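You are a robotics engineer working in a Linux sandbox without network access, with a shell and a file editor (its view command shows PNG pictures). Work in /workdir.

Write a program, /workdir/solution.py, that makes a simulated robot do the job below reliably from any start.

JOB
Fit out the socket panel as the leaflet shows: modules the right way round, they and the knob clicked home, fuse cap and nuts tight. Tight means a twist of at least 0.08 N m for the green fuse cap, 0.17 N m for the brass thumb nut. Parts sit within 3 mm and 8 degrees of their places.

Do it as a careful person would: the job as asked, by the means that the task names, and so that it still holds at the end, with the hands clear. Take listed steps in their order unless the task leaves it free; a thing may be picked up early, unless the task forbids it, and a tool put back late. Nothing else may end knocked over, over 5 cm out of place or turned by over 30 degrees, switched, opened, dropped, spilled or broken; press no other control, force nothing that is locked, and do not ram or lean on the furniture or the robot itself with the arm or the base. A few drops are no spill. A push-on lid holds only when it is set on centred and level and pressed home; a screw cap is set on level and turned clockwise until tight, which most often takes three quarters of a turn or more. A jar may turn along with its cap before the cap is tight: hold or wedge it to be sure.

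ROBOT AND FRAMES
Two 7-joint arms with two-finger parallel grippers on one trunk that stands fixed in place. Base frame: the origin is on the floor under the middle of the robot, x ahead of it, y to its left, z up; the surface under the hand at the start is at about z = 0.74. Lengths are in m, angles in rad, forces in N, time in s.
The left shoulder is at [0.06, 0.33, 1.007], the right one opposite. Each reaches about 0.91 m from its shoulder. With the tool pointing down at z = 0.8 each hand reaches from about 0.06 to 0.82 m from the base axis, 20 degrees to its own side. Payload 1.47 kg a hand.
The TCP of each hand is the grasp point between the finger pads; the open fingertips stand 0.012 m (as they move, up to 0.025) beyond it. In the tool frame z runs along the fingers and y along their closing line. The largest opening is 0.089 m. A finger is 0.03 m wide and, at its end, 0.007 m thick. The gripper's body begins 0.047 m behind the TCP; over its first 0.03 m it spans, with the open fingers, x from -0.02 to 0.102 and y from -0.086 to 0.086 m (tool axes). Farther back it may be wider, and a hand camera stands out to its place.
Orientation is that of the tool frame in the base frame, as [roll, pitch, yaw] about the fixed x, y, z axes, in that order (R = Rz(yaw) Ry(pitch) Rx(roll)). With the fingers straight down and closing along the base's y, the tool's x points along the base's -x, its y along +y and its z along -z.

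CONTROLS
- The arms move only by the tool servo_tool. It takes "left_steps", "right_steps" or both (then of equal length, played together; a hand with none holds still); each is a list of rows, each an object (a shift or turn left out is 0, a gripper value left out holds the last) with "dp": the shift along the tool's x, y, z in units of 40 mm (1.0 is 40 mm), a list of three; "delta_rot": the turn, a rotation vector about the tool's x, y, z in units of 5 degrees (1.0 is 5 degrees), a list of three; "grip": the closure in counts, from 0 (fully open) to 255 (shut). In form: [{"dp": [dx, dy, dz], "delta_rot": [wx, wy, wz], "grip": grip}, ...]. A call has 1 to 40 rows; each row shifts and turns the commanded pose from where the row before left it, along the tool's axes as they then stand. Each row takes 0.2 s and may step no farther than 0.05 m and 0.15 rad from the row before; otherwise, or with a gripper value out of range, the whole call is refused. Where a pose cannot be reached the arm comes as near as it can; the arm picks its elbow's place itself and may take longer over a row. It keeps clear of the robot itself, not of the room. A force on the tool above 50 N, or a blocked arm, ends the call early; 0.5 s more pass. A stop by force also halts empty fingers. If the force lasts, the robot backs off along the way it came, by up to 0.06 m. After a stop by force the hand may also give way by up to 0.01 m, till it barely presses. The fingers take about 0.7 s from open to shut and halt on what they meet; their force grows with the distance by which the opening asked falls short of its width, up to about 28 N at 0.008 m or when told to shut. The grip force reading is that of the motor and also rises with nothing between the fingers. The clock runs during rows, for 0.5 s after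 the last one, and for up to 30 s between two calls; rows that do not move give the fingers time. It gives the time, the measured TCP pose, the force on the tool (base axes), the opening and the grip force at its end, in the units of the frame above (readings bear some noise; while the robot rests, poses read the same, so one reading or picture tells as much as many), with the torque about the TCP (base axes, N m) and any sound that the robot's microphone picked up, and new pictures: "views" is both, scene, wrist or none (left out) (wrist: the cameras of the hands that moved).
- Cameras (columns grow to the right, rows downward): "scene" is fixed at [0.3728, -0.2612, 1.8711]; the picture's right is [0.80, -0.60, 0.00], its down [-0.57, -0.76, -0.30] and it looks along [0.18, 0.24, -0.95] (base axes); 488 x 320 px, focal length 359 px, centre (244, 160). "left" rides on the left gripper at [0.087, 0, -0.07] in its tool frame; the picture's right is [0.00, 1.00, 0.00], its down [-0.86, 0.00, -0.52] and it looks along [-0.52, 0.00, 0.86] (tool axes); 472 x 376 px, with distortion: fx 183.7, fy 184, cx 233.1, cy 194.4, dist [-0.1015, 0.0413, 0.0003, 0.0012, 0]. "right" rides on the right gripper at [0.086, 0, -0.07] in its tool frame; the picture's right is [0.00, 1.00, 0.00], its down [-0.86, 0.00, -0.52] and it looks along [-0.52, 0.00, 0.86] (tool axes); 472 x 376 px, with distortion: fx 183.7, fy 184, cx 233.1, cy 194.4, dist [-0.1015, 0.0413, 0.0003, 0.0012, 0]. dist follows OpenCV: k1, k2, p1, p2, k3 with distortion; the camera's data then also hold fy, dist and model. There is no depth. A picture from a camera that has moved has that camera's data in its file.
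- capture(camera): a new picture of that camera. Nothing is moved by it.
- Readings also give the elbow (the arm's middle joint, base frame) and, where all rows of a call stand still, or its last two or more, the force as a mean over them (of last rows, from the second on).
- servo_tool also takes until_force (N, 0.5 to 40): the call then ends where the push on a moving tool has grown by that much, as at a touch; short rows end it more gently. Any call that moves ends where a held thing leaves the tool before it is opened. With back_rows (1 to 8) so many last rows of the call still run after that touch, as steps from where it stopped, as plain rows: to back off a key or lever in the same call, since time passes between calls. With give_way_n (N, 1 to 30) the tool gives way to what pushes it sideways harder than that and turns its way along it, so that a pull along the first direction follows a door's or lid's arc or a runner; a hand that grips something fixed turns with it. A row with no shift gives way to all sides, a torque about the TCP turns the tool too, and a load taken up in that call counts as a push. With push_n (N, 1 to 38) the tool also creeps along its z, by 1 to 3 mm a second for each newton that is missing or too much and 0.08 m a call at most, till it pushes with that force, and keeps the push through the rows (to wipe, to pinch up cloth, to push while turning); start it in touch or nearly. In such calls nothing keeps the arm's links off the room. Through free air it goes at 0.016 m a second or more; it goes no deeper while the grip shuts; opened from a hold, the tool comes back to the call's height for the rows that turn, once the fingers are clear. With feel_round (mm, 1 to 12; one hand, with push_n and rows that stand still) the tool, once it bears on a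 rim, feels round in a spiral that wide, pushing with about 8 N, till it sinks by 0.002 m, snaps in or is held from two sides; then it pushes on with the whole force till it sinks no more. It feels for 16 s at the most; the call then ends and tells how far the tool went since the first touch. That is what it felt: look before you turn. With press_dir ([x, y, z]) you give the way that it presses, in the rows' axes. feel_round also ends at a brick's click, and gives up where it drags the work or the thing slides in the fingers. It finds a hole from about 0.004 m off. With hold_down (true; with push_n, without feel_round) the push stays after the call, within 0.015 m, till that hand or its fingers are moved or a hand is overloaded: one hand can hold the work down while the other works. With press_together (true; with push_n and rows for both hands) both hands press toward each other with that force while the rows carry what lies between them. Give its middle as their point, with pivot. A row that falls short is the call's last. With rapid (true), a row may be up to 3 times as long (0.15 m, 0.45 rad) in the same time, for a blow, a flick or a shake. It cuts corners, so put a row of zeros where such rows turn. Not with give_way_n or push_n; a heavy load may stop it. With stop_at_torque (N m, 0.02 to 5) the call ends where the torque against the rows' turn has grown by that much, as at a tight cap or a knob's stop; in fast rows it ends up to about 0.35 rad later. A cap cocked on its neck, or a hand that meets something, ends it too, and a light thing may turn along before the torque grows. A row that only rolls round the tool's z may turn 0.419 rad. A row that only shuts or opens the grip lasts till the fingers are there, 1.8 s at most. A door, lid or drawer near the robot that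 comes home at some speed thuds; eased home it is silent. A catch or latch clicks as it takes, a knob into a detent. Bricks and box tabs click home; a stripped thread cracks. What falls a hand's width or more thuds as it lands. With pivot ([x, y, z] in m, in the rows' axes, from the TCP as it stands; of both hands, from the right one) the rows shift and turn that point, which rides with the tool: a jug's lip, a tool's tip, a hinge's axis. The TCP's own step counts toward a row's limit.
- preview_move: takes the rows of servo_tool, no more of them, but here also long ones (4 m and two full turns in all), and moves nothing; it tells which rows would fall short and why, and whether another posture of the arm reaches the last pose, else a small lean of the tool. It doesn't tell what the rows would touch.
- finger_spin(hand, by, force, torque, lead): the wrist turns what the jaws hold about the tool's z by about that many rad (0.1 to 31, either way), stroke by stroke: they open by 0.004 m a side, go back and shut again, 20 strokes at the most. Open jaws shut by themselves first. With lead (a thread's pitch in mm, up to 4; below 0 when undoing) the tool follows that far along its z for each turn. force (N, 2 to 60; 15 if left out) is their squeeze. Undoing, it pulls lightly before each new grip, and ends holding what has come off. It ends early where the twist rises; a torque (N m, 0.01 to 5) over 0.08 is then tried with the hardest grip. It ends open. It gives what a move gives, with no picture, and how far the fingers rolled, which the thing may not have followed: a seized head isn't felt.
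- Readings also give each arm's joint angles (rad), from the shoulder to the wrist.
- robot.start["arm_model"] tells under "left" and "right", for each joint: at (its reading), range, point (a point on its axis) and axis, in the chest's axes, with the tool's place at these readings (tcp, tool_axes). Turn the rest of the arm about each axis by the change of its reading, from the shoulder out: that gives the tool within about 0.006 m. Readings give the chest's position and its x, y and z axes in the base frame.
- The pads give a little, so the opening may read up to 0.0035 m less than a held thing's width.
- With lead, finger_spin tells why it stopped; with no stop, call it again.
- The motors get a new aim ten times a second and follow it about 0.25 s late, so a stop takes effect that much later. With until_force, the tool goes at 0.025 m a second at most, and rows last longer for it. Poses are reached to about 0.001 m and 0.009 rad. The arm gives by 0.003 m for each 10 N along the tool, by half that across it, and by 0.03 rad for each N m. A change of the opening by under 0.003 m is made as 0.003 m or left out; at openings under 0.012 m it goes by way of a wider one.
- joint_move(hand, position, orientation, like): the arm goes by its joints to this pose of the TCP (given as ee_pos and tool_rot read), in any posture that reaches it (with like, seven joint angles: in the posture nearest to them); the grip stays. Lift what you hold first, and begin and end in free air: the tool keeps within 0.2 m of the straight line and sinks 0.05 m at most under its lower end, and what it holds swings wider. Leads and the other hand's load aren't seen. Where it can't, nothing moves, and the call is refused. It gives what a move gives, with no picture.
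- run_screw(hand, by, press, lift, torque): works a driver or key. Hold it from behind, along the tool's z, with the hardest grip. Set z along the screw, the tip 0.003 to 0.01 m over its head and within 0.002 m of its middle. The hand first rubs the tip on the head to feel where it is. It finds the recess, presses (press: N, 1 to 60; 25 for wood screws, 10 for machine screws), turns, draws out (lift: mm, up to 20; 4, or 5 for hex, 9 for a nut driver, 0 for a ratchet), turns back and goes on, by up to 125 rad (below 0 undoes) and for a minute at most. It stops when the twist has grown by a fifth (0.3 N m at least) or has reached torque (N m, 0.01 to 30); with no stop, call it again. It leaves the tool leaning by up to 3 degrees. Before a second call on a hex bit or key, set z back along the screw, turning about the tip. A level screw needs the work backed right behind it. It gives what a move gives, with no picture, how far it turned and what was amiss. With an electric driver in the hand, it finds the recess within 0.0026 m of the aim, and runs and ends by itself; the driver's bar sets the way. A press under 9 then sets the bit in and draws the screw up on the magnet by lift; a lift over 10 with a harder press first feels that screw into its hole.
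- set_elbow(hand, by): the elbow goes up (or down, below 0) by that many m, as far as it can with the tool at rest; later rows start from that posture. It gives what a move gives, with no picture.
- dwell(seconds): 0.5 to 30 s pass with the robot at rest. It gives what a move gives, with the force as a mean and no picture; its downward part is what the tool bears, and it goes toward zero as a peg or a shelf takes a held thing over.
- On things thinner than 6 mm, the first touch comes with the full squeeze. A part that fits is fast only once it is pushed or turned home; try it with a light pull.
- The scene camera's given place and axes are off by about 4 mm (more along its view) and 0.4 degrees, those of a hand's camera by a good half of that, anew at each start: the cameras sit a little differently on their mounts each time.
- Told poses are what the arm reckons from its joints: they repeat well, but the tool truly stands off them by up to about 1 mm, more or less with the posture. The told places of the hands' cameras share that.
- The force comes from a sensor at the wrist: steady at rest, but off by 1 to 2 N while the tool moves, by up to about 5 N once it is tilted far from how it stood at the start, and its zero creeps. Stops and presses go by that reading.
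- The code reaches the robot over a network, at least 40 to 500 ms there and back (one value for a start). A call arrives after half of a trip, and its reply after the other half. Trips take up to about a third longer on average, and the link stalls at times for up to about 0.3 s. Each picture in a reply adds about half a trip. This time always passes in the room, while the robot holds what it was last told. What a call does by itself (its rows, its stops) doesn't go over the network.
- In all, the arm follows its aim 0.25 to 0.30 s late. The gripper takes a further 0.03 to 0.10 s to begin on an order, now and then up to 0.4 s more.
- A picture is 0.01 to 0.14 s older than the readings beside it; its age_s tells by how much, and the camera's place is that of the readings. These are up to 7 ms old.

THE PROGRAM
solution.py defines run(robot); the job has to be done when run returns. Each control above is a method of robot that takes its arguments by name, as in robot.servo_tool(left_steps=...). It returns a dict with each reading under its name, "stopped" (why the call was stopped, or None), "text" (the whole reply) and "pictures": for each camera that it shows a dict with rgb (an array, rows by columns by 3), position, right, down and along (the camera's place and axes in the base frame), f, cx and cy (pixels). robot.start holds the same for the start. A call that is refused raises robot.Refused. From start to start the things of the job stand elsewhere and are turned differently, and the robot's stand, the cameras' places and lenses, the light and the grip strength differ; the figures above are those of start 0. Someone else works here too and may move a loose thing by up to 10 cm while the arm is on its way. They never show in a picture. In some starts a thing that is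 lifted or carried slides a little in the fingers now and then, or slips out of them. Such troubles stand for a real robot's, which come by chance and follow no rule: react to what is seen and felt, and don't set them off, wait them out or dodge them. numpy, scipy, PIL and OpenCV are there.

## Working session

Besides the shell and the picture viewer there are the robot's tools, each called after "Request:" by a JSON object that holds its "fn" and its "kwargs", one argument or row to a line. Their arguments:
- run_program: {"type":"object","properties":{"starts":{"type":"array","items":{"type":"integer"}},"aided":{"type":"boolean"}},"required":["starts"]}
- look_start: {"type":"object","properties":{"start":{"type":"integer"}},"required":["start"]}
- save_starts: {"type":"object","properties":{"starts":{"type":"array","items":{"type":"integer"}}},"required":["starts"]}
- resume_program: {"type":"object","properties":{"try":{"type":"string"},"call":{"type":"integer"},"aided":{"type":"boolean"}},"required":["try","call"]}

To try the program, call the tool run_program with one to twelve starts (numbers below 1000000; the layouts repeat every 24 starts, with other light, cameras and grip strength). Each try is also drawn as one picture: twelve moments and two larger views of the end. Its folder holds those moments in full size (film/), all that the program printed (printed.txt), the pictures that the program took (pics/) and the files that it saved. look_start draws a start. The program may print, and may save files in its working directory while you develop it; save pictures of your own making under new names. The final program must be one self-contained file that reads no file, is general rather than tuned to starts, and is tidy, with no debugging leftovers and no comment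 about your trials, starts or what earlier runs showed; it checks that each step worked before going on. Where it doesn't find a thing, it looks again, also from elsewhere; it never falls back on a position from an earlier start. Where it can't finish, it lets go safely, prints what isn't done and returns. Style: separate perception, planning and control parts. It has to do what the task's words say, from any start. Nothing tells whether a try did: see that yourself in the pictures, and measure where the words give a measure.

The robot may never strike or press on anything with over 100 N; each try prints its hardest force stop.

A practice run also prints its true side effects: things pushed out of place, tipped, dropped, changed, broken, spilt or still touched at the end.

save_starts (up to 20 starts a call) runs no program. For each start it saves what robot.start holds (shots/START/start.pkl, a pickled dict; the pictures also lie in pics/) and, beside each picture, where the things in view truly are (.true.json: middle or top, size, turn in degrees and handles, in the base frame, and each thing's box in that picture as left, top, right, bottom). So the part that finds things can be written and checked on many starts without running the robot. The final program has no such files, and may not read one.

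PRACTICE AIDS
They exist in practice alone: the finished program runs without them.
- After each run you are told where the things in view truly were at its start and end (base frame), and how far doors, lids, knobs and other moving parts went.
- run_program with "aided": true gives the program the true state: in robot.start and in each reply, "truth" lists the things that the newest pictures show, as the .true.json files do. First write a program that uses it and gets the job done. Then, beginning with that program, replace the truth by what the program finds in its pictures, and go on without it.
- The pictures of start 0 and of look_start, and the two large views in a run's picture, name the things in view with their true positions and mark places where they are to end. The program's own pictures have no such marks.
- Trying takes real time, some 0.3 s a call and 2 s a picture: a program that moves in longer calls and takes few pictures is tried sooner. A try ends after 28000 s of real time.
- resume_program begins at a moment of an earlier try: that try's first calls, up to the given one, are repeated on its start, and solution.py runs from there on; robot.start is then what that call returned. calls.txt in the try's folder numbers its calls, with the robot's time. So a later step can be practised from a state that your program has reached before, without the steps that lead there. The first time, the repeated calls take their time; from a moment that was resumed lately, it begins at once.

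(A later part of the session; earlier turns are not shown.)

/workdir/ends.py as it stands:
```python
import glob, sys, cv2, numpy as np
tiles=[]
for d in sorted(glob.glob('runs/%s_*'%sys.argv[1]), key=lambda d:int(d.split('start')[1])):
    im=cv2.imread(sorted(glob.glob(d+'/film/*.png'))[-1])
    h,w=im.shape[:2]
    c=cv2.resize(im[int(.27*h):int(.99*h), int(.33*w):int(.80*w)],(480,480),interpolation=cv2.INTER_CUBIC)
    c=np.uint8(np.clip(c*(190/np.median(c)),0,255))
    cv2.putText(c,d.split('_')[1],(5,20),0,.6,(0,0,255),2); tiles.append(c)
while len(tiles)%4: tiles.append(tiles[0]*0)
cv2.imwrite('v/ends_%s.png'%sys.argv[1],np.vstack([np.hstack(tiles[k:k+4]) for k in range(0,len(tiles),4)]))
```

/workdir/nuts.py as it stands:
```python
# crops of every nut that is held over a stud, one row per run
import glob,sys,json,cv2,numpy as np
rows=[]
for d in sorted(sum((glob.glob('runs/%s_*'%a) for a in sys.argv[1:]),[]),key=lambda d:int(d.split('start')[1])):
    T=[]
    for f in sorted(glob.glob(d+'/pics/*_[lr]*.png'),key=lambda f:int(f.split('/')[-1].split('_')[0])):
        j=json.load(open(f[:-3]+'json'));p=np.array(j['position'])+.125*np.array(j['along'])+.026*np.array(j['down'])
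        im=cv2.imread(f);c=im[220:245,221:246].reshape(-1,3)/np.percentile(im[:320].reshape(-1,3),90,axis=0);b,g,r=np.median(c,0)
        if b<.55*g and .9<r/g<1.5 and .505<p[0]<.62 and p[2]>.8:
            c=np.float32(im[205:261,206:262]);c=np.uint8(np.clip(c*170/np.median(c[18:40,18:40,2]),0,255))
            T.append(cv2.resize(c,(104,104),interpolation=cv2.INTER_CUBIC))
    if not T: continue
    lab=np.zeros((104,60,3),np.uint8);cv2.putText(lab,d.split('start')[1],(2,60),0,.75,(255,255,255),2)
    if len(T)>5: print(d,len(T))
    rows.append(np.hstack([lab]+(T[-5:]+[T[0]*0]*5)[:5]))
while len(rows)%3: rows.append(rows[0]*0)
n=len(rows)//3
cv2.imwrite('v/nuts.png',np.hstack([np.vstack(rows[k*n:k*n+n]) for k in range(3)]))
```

View /workdir/v/nuts.png

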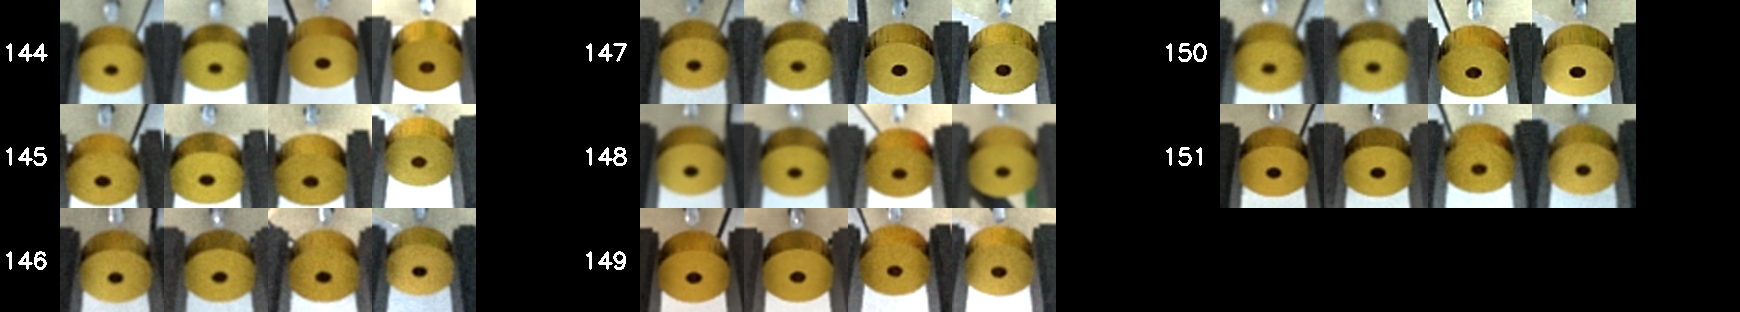

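View /workdir/v/ends_041.png

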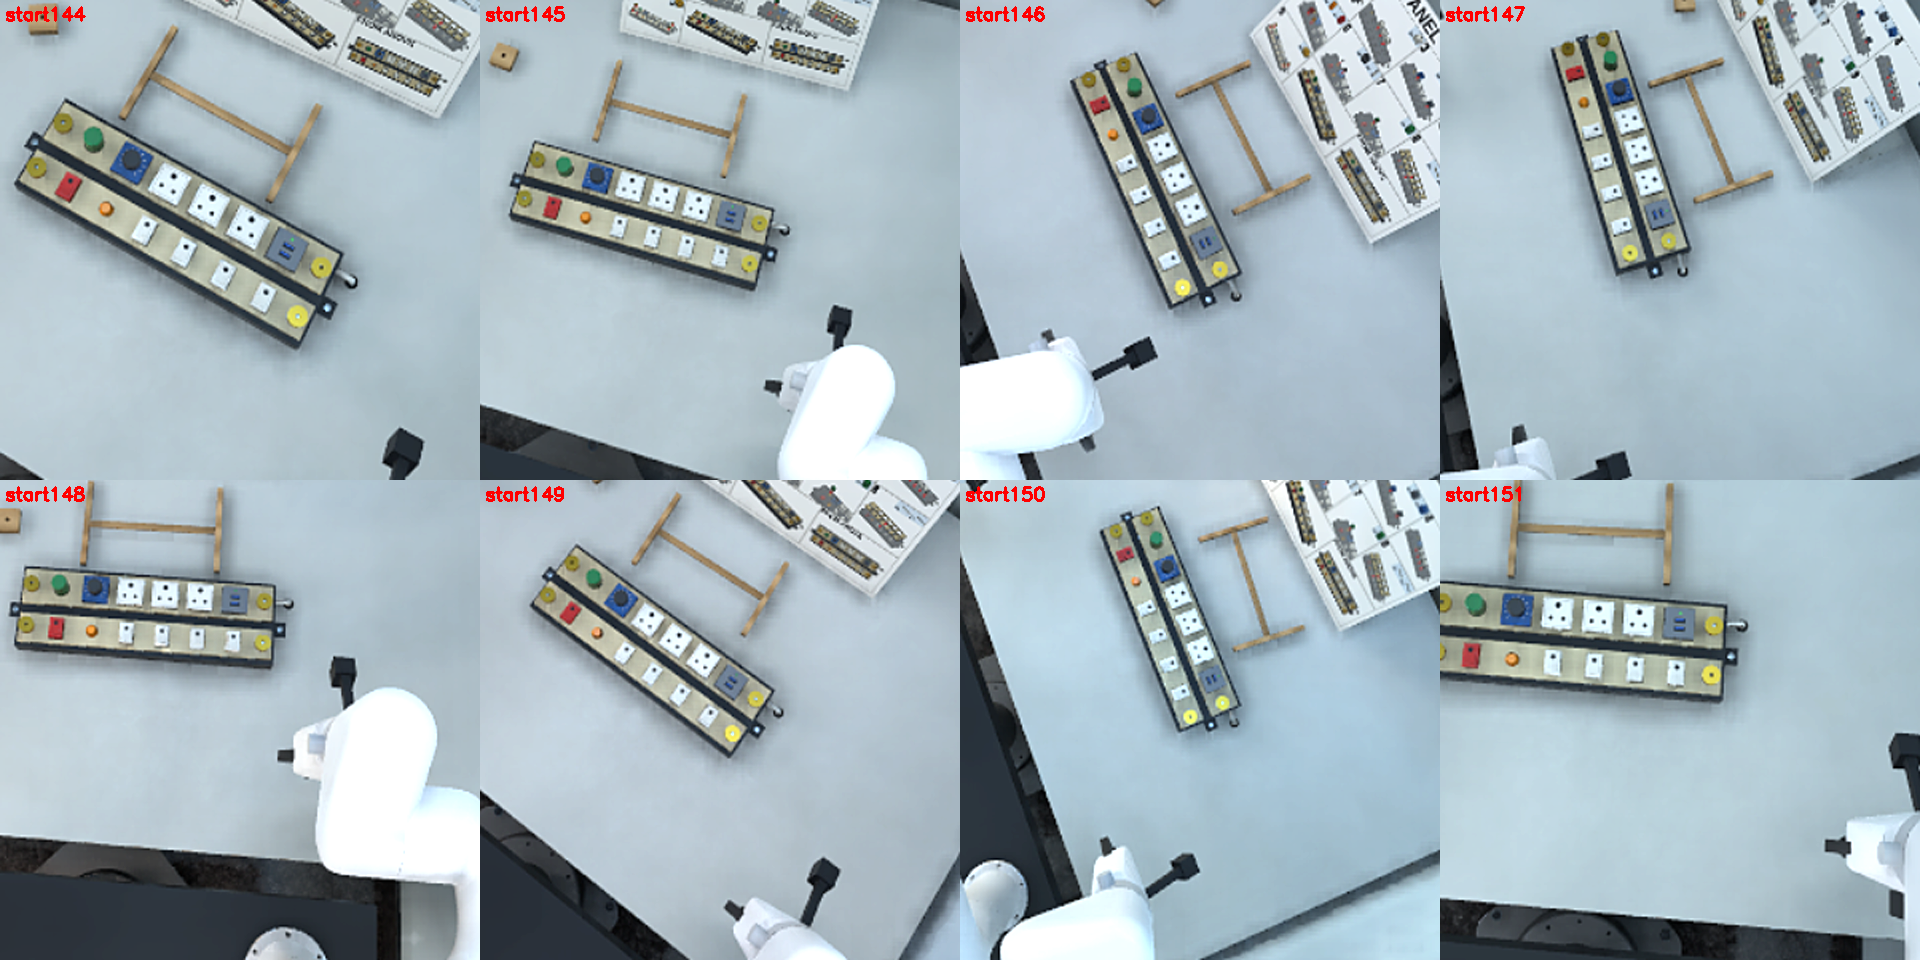

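Request:
{"fn": "run_program", "kwargs": {
  "starts": [152,153,154,155,156,157,158,159]
}}

```text
start 152: the program ran to its end; ended at 1860 s after 881 calls; force stops 0; side effects: none; picture: runs/042_start152/film.png
truly, at the start (base frame, m): narrow cover plate middle [0.693, 0.074, 0.756], turned -88.0 degrees; wide cover plate middle [0.773, 0.076, 0.756], turned -88.0 degrees; white socket module middle [0.539, -0.303, 0.756], turned 104.0 degrees; white socket module middle [0.43, -0.395, 0.756], turned -49.0 degrees; white socket module middle [0.554, -0.21, 0.756], turned -104.0 degrees; grey charger module middle [0.624, -0.379, 0.756], turned 179.0 degrees; blue timer module middle [0.662, -0.246, 0.761], turned -79.0 degrees; white switch module middle [0.523, 0.374, 0.757], turned -79.0 degrees; white switch module middle [0.458, 0.455, 0.751], turned -177.0 degrees; white switch module middle [0.586, 0.323, 0.751], turned -83.0 degrees; white switch module middle [0.668, 0.458, 0.751], turned -81.0 degrees; red switch module middle [0.676, 0.357, 0.757], turned -78.0 degrees; amber pilot light middle [0.579, 0.402, 0.749], turned -74.0 degrees; black timer knob middle [0.686, -0.319, 0.748], turned 81.0 degrees; green fuse cap middle [0.789, 0.422, 0.754], turned -41.0 degrees; brass thumb nut middle [0.711, -0.185, 0.746], turned 31.0 degrees
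truly, at the end (base frame, m): narrow cover plate middle [0.529, 0.07, 0.774], turned -90.0 degrees; wide cover plate middle [0.596, 0.071, 0.774], turned -90.0 degrees; white socket module middle [0.596, 0.042, 0.77], turned -90.0 degrees; white socket module middle [0.596, -0.015, 0.77], turned -90.0 degrees; white socket module middle [0.596, 0.099, 0.77], turned -90.0 degrees; grey charger module middle [0.596, -0.072, 0.77], turned -90.0 degrees; blue timer module middle [0.596, 0.156, 0.775], turned -90.0 degrees; white switch module middle [0.529, -0.015, 0.771], turned -90.0 degrees; white switch module middle [0.529, 0.042, 0.771], turned -90.0 degrees; white switch module middle [0.529, -0.072, 0.771], turned -90.0 degrees; white switch module middle [0.529, 0.099, 0.771], turned -90.0 degrees; red switch module middle [0.529, 0.213, 0.771], turned -90.0 degrees; amber pilot light middle [0.529, 0.156, 0.771], turned 105.0 degrees; black timer knob middle [0.596, 0.156, 0.795], turned 154.0 degrees; green fuse cap middle [0.596, 0.213, 0.793], turned -54.0 degrees; brass thumb nut middle [0.529, -0.12, 0.784], turned 26.0 degrees
Trying again: the white switch is not where it was.
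The panel is fitted out.

start 153: the program ran to its end; ended at 1561 s after 898 calls; force stops 0; side effects: none; picture: runs/042_start153/film.png
truly, at the start (base frame, m): narrow cover plate middle [0.709, -0.046, 0.756], turned -89.0 degrees; wide cover plate middle [0.789, -0.044, 0.756], turned -89.0 degrees; white socket module middle [0.539, -0.33, 0.756], turned -100.0 degrees; white socket module middle [0.469, -0.368, 0.756], turned 41.0 degrees; white socket module middle [0.611, -0.315, 0.756], turned -74.0 degrees; grey charger module middle [0.622, -0.413, 0.756], turned 36.0 degrees; blue timer module middle [0.679, -0.323, 0.761], turned -80.0 degrees; white switch module middle [0.434, 0.234, 0.757], turned -96.0 degrees; white switch module middle [0.472, 0.342, 0.757], turned -103.0 degrees; white switch module middle [0.612, 0.199, 0.751], turned 162.0 degrees; white switch module middle [0.483, 0.279, 0.757], turned -103.0 degrees; red switch module middle [0.573, 0.247, 0.757], turned -85.0 degrees; amber pilot light middle [0.442, 0.073, 0.749], turned -37.0 degrees; black timer knob middle [0.781, -0.426, 0.748], turned -10.0 degrees; green fuse cap middle [0.715, 0.398, 0.754], turned 44.0 degrees; brass thumb nut middle [0.751, -0.288, 0.746], turned 89.0 degrees
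truly, at the end (base frame, m): narrow cover plate middle [0.529, -0.03, 0.774], turned -90.0 degrees; wide cover plate middle [0.596, -0.031, 0.774], turned -90.0 degrees; white socket module middle [0.596, -0.002, 0.77], turned -90.0 degrees; white socket module middle [0.596, -0.059, 0.77], turned -90.0 degrees; white socket module middle [0.596, -0.116, 0.771], turned -90.0 degrees; grey charger module middle [0.596, -0.173, 0.77], turned -90.0 degrees; blue timer module middle [0.596, 0.055, 0.775], turned -90.0 degrees; white switch module middle [0.529, -0.172, 0.772], turned -90.0 degrees; white switch module middle [0.529, -0.001, 0.772], turned -90.0 degrees; white switch module middle [0.529, -0.115, 0.771], turned -90.0 degrees; white switch module middle [0.529, -0.058, 0.771], turned -89.0 degrees; red switch module middle [0.529, 0.113, 0.772], turned -90.0 degrees; amber pilot light middle [0.529, 0.056, 0.771], turned -75.0 degrees; black timer knob middle [0.596, 0.055, 0.795], turned 66.0 degrees; green fuse cap middle [0.596, 0.113, 0.793], turned 80.0 degrees; brass thumb nut middle [0.529, -0.22, 0.784], turned 91.0 degrees
Trying again: the right arm was stopped (right hand): the held thing left the tool.
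Trying again: the left arm was stopped (left hand): the held thing left the tool.
The panel is fitted out.

start 154: the program ran to its end; ended at 1779 s after 1028 calls; force stops 0; side effects: none; picture: runs/042_start154/film.png
truly, at the start (base frame, m): narrow cover plate middle [0.714, 0.064, 0.756], turned -91.0 degrees; wide cover plate middle [0.794, 0.063, 0.756], turned -91.0 degrees; white socket module middle [0.446, -0.197, 0.756], turned -122.0 degrees; white socket module middle [0.478, -0.273, 0.756], turned -116.0 degrees; white socket module middle [0.593, -0.301, 0.756], turned -108.0 degrees; grey charger module middle [0.524, -0.409, 0.756], turned 149.0 degrees; blue timer module middle [0.688, -0.294, 0.761], turned 26.0 degrees; white switch module middle [0.404, 0.209, 0.751], turned 61.0 degrees; white switch module middle [0.403, 0.357, 0.751], turned 43.0 degrees; white switch module middle [0.604, 0.281, 0.751], turned -80.0 degrees; white switch module middle [0.596, 0.395, 0.757], turned -74.0 degrees; red switch module middle [0.681, 0.3, 0.757], turned -94.0 degrees; amber pilot light middle [0.442, 0.277, 0.749], turned 174.0 degrees; black timer knob middle [0.688, -0.446, 0.748], turned 155.0 degrees; green fuse cap middle [0.868, 0.304, 0.754], turned -161.0 degrees; brass thumb nut middle [0.737, -0.231, 0.746], turned 6.0 degrees
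truly, at the end (base frame, m): narrow cover plate middle [0.529, 0.02, 0.774], turned -90.0 degrees; wide cover plate middle [0.596, 0.02, 0.774], turned -90.0 degrees; white socket module middle [0.596, 0.049, 0.77], turned -90.0 degrees; white socket module middle [0.596, -0.008, 0.77], turned -90.0 degrees; white socket module middle [0.596, -0.065, 0.77], turned -90.0 degrees; grey charger module middle [0.596, -0.122, 0.77], turned -90.0 degrees; blue timer module middle [0.596, 0.106, 0.775], turned -90.0 degrees; white switch module middle [0.529, -0.122, 0.771], turned -90.0 degrees; white switch module middle [0.529, -0.008, 0.772], turned -89.0 degrees; white switch module middle [0.529, -0.065, 0.772], turned -90.0 degrees; white switch module middle [0.529, 0.049, 0.771], turned -90.0 degrees; red switch module middle [0.529, 0.163, 0.772], turned -90.0 degrees; amber pilot light middle [0.529, 0.106, 0.771], turned -50.0 degrees; black timer knob middle [0.596, 0.106, 0.795], turned -147.0 degrees; green fuse cap middle [0.596, 0.163, 0.793], turned 114.0 degrees; brass thumb nut middle [0.529, -0.17, 0.784], turned -1.0 degrees
Trying again: the right arm was stopped (right hand): the held thing left the tool.
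Trying again: the timer is not where it was.
Trying again: the left arm was stopped (left hand): the held thing left the tool.
Trying again: the right arm was stopped (right hand): the held thing left the tool.
Trying again: the right arm was stopped (right hand): the held thing left the tool.
The panel is fitted out.

start 155: the program ran to its end; ended at 1682 s after 890 calls; force stops 0; side effects: none; picture: runs/042_start155/film.png
truly, at the start (base frame, m): white cartridge fuse middle [0.704, 0.341, 0.76], turned 64.0 degrees; narrow cover plate middle [0.7, 0.02, 0.756], turned -90.0 degrees; wide cover plate middle [0.78, 0.02, 0.756], turned -90.0 degrees; white socket module middle [0.461, -0.267, 0.756], turned -107.0 degrees; white socket module middle [0.426, -0.341, 0.756], turned -132.0 degrees; white socket module middle [0.574, -0.268, 0.756], turned -40.0 degrees; grey charger module middle [0.631, -0.36, 0.756], turned -103.0 degrees; blue timer module middle [0.675, -0.27, 0.761], turned -87.0 degrees; white switch module middle [0.433, 0.241, 0.757], turned -55.0 degrees; white switch module middle [0.38, 0.359, 0.757], turned -94.0 degrees; white switch module middle [0.544, 0.27, 0.751], turned -173.0 degrees; white switch module middle [0.592, 0.379, 0.751], turned 174.0 degrees; red switch module middle [0.673, 0.275, 0.751], turned -107.0 degrees; amber pilot light middle [0.39, 0.04, 0.749], turned 143.0 degrees; black timer knob middle [0.761, -0.352, 0.748], turned 5.0 degrees; green fuse cap middle [0.726, 0.452, 0.754], turned 178.0 degrees
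truly, at the end (base frame, m): narrow cover plate middle [0.529, 0.02, 0.774], turned -90.0 degrees; wide cover plate middle [0.596, 0.02, 0.774], turned -90.0 degrees; white socket module middle [0.596, 0.049, 0.77], turned -90.0 degrees; white socket module middle [0.596, -0.065, 0.77], turned -90.0 degrees; white socket module middle [0.596, -0.008, 0.77], turned -90.0 degrees; grey charger module middle [0.596, -0.122, 0.77], turned -90.0 degrees; blue timer module middle [0.596, 0.106, 0.775], turned -90.0 degrees; white switch module middle [0.529, -0.122, 0.772], turned -91.0 degrees; white switch module middle [0.529, -0.008, 0.771], turned -90.0 degrees; white switch module middle [0.529, -0.065, 0.771], turned -89.0 degrees; white switch module middle [0.529, 0.049, 0.771], turned -90.0 degrees; red switch module middle [0.529, 0.163, 0.771], turned -90.0 degrees; amber pilot light middle [0.529, 0.106, 0.771], turned -73.0 degrees; black timer knob middle [0.596, 0.106, 0.795], turned 50.0 degrees; green fuse cap middle [0.596, 0.163, 0.793], turned -145.0 degrees; brass thumb nut middle [0.529, -0.17, 0.784], turned 179.0 degrees
Trying again: the white switch is not where it was.
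The panel is fitted out.

start 156: the program ran to its end; ended at 1544 s after 865 calls; force stops 0; side effects: none; picture: runs/042_start156/film.png
truly, at the start (base frame, m): white cartridge fuse middle [0.721, 0.336, 0.76], turned 71.0 degrees; narrow cover plate middle [0.704, 0.044, 0.756], turned -87.0 degrees; wide cover plate middle [0.784, 0.048, 0.756], turned -87.0 degrees; white socket module middle [0.448, -0.198, 0.756], turned -94.0 degrees; white socket module middle [0.49, -0.339, 0.756], turned -81.0 degrees; white socket module middle [0.581, -0.278, 0.756], turned -86.0 degrees; grey charger module middle [0.618, -0.357, 0.756], turned -114.0 degrees; blue timer module middle [0.69, -0.291, 0.761], turned -68.0 degrees; white switch module middle [0.577, 0.29, 0.757], turned -88.0 degrees; white switch module middle [0.482, 0.353, 0.757], turned -73.0 degrees; white switch module middle [0.634, 0.251, 0.751], turned -92.0 degrees; white switch module middle [0.6, 0.348, 0.757], turned -111.0 degrees; red switch module middle [0.656, 0.349, 0.757], turned -104.0 degrees; amber pilot light middle [0.563, 0.423, 0.749], turned -100.0 degrees; black timer knob middle [0.717, -0.369, 0.748], turned 1.0 degrees; green fuse cap middle [0.811, 0.292, 0.754], turned 0.0 degrees
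truly, at the end (base frame, m): narrow cover plate middle [0.529, 0.02, 0.774], turned -90.0 degrees; wide cover plate middle [0.596, 0.02, 0.774], turned -90.0 degrees; white socket module middle [0.596, 0.048, 0.77], turned -90.0 degrees; white socket module middle [0.596, -0.066, 0.77], turned -89.0 degrees; white socket module middle [0.596, -0.009, 0.77], turned -89.0 degrees; grey charger module middle [0.596, -0.123, 0.771], turned -90.0 degrees; blue timer module middle [0.596, 0.105, 0.775], turned -90.0 degrees; white switch module middle [0.529, -0.122, 0.771], turned -89.0 degrees; white switch module middle [0.529, -0.008, 0.771], turned -90.0 degrees; white switch module middle [0.529, -0.066, 0.771], turned -90.0 degrees; white switch module middle [0.529, 0.049, 0.771], turned -90.0 degrees; red switch module middle [0.529, 0.163, 0.771], turned -90.0 degrees; amber pilot light middle [0.529, 0.106, 0.77], turned 91.0 degrees; black timer knob middle [0.596, 0.105, 0.795], turned 47.0 degrees; green fuse cap middle [0.596, 0.163, 0.793], turned 36.0 degrees; brass thumb nut middle [0.529, -0.17, 0.784], turned 127.0 degrees
Trying again: the right arm was stopped in row 2 (right hand): the held thing left the tool.
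Trying again: the right arm was stopped in row 1 (right hand): the held thing left the tool.
The panel is fitted out.

start 157: the program ran to its end; ended at 1699 s after 822 calls; force stops 0; side effects: none; picture: runs/042_start157/film.png
truly, at the start (base frame, m): white cartridge fuse middle [0.755, 0.297, 0.76], turned 90.0 degrees; narrow cover plate middle [0.7, 0.02, 0.756], turned -90.0 degrees; wide cover plate middle [0.78, 0.02, 0.756], turned -90.0 degrees; white socket module middle [0.452, -0.213, 0.756], turned -75.0 degrees; white socket module middle [0.507, -0.325, 0.756], turned -119.0 degrees; white socket module middle [0.574, -0.276, 0.756], turned -88.0 degrees; grey charger module middle [0.706, -0.468, 0.756], turned 88.0 degrees; blue timer module middle [0.674, -0.26, 0.761], turned -46.0 degrees; white switch module middle [0.446, 0.246, 0.757], turned -55.0 degrees; white switch module middle [0.529, 0.409, 0.751], turned 114.0 degrees; white switch module middle [0.506, 0.311, 0.757], turned -92.0 degrees; white switch module middle [0.455, 0.296, 0.757], turned -86.0 degrees; red switch module middle [0.677, 0.286, 0.751], turned -141.0 degrees; amber pilot light middle [0.553, 0.355, 0.749], turned -161.0 degrees; black timer knob middle [0.652, -0.338, 0.748], turned 115.0 degrees; green fuse cap middle [0.658, 0.367, 0.754], turned 116.0 degrees
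truly, at the end (base frame, m): narrow cover plate middle [0.528, 0.02, 0.774], turned -90.0 degrees; wide cover plate middle [0.595, 0.021, 0.774], turned -90.0 degrees; white socket module middle [0.596, 0.049, 0.77], turned -90.0 degrees; white socket module middle [0.596, -0.065, 0.77], turned -90.0 degrees; white socket module middle [0.596, -0.008, 0.77], turned -90.0 degrees; grey charger module middle [0.596, -0.122, 0.77], turned -90.0 degrees; blue timer module middle [0.596, 0.106, 0.775], turned -90.0 degrees; white switch module middle [0.529, -0.122, 0.771], turned -90.0 degrees; white switch module middle [0.529, 0.049, 0.771], turned -90.0 degrees; white switch module middle [0.529, -0.008, 0.771], turned -89.0 degrees; white switch module middle [0.529, -0.065, 0.771], turned -89.0 degrees; red switch module middle [0.529, 0.163, 0.772], turned -91.0 degrees; amber pilot light middle [0.529, 0.106, 0.771], turned -45.0 degrees; black timer knob middle [0.596, 0.106, 0.795], turned 159.0 degrees; green fuse cap middle [0.596, 0.163, 0.793], turned 108.0 degrees; brass thumb nut middle [0.596, -0.17, 0.784], turned 152.0 degrees
The panel is fitted out.

start 158: the program ran to its end; ended at 1639 s after 854 calls; force stops 0; side effects: none; picture: runs/042_start158/film.png
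truly, at the start (base frame, m): white cartridge fuse middle [0.718, 0.273, 0.76], turned 83.0 degrees; narrow cover plate middle [0.701, 0.026, 0.756], turned -91.0 degrees; wide cover plate middle [0.781, 0.025, 0.756], turned -91.0 degrees; white socket module middle [0.435, -0.157, 0.756], turned -84.0 degrees; white socket module middle [0.491, -0.258, 0.756], turned -66.0 degrees; white socket module middle [0.582, -0.272, 0.756], turned -85.0 degrees; grey charger module middle [0.609, -0.344, 0.756], turned -87.0 degrees; blue timer module middle [0.672, -0.265, 0.761], turned -103.0 degrees; white switch module middle [0.417, 0.278, 0.757], turned -98.0 degrees; white switch module middle [0.499, 0.392, 0.751], turned -61.0 degrees; white switch module middle [0.483, 0.269, 0.757], turned -78.0 degrees; white switch module middle [0.576, 0.312, 0.751], turned -103.0 degrees; red switch module middle [0.642, 0.303, 0.751], turned -160.0 degrees; amber pilot light middle [0.421, 0.088, 0.749], turned 90.0 degrees; black timer knob middle [0.734, -0.383, 0.748], turned 69.0 degrees; green fuse cap middle [0.768, 0.431, 0.754], turned -106.0 degrees
truly, at the end (base frame, m): narrow cover plate middle [0.529, 0.02, 0.774], turned -90.0 degrees; wide cover plate middle [0.596, 0.02, 0.774], turned -90.0 degrees; white socket module middle [0.596, 0.049, 0.77], turned -90.0 degrees; white socket module middle [0.596, -0.008, 0.77], turned -90.0 degrees; white socket module middle [0.596, -0.065, 0.77], turned -89.0 degrees; grey charger module middle [0.596, -0.122, 0.77], turned -90.0 degrees; blue timer module middle [0.596, 0.106, 0.775], turned -89.0 degrees; white switch module middle [0.529, -0.122, 0.771], turned -90.0 degrees; white switch module middle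 [0.529, 0.049, 0.771], turned -90.0 degrees; white switch module middle [0.529, -0.065, 0.771], turned -90.0 degrees; white switch module middle [0.529, -0.008, 0.771], turned -89.0 degrees; red switch module middle [0.529, 0.163, 0.771], turned -90.0 degrees; amber pilot light middle [0.529, 0.106, 0.771], turned 98.0 degrees; black timer knob middle [0.596, 0.106, 0.795], turned 115.0 degrees; green fuse cap middle [0.596, 0.163, 0.793], turned -115.0 degrees; brass thumb nut middle [0.529, -0.17, 0.784], turned -91.0 degrees
Trying again: the socket is not where it was.
The panel is fitted out.

start 159: the program ran to its end; ended at 1806 s after 889 calls; force stops 0; side effects: none; picture: runs/042_start159/film.png
truly, at the start (base frame, m): white cartridge fuse middle [0.724, 0.353, 0.76], turned 90.0 degrees; narrow cover plate middle [0.705, 0.019, 0.756], turned -90.0 degrees; wide cover plate middle [0.785, 0.02, 0.756], turned -90.0 degrees; white socket module middle [0.446, -0.174, 0.756], turned -101.0 degrees; white socket module middle [0.387, -0.33, 0.756], turned -129.0 degrees; white socket module middle [0.473, -0.244, 0.756], turned -96.0 degrees; grey charger module middle [0.636, -0.419, 0.756], turned -158.0 degrees; blue timer module middle [0.689, -0.24, 0.761], turned -86.0 degrees; white switch module middle [0.504, 0.281, 0.757], turned -123.0 degrees; white switch module middle [0.401, 0.354, 0.751], turned -96.0 degrees; white switch module middle [0.667, 0.331, 0.757], turned -98.0 degrees; white switch module middle [0.507, 0.369, 0.757], turned -60.0 degrees; red switch module middle [0.667, 0.275, 0.751], turned -143.0 degrees; amber pilot light middle [0.359, 0.039, 0.749], turned 176.0 degrees; black timer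 knob middle [0.74, -0.36, 0.748], turned 161.0 degrees; green fuse cap middle [0.618, 0.402, 0.754], turned 20.0 degrees
truly, at the end (base frame, m): narrow cover plate middle [0.529, 0.021, 0.774], turned -90.0 degrees; wide cover plate middle [0.596, 0.02, 0.774], turned -90.0 degrees; white socket module middle [0.596, 0.049, 0.77], turned -90.0 degrees; white socket module middle [0.596, -0.065, 0.77], turned -89.0 degrees; white socket module middle [0.596, -0.008, 0.77], turned -90.0 degrees; grey charger module middle [0.596, -0.122, 0.77], turned -90.0 degrees; blue timer module middle [0.596, 0.106, 0.775], turned -90.0 degrees; white switch module middle [0.529, -0.122, 0.771], turned -90.0 degrees; white switch module middle [0.529, -0.065, 0.771], turned -90.0 degrees; white switch module middle [0.529, 0.049, 0.771], turned -90.0 degrees; white switch module middle [0.529, -0.008, 0.771], turned -90.0 degrees; red switch module middle [0.529, 0.163, 0.772], turned -90.0 degrees; amber pilot light middle [0.529, 0.106, 0.771], turned -59.0 degrees; black timer knob middle [0.596, 0.106, 0.795], turned -151.0 degrees; green fuse cap middle [0.596, 0.163, 0.793], turned 56.0 degrees; brass thumb nut middle [0.529, -0.17, 0.784], turned 63.0 degrees
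Trying again: the right arm was stopped (right hand): the held thing left the tool.
Trying again: the left arm was stopped in row 2 (left hand): the held thing left the tool.
Trying again: the right arm was stopped (right hand): the held thing left the tool.
The panel is fitted out.
```

```bash
cd /workdir && python3 nuts.py 042; python3 ends.py 042
```

```text
(no output)
```

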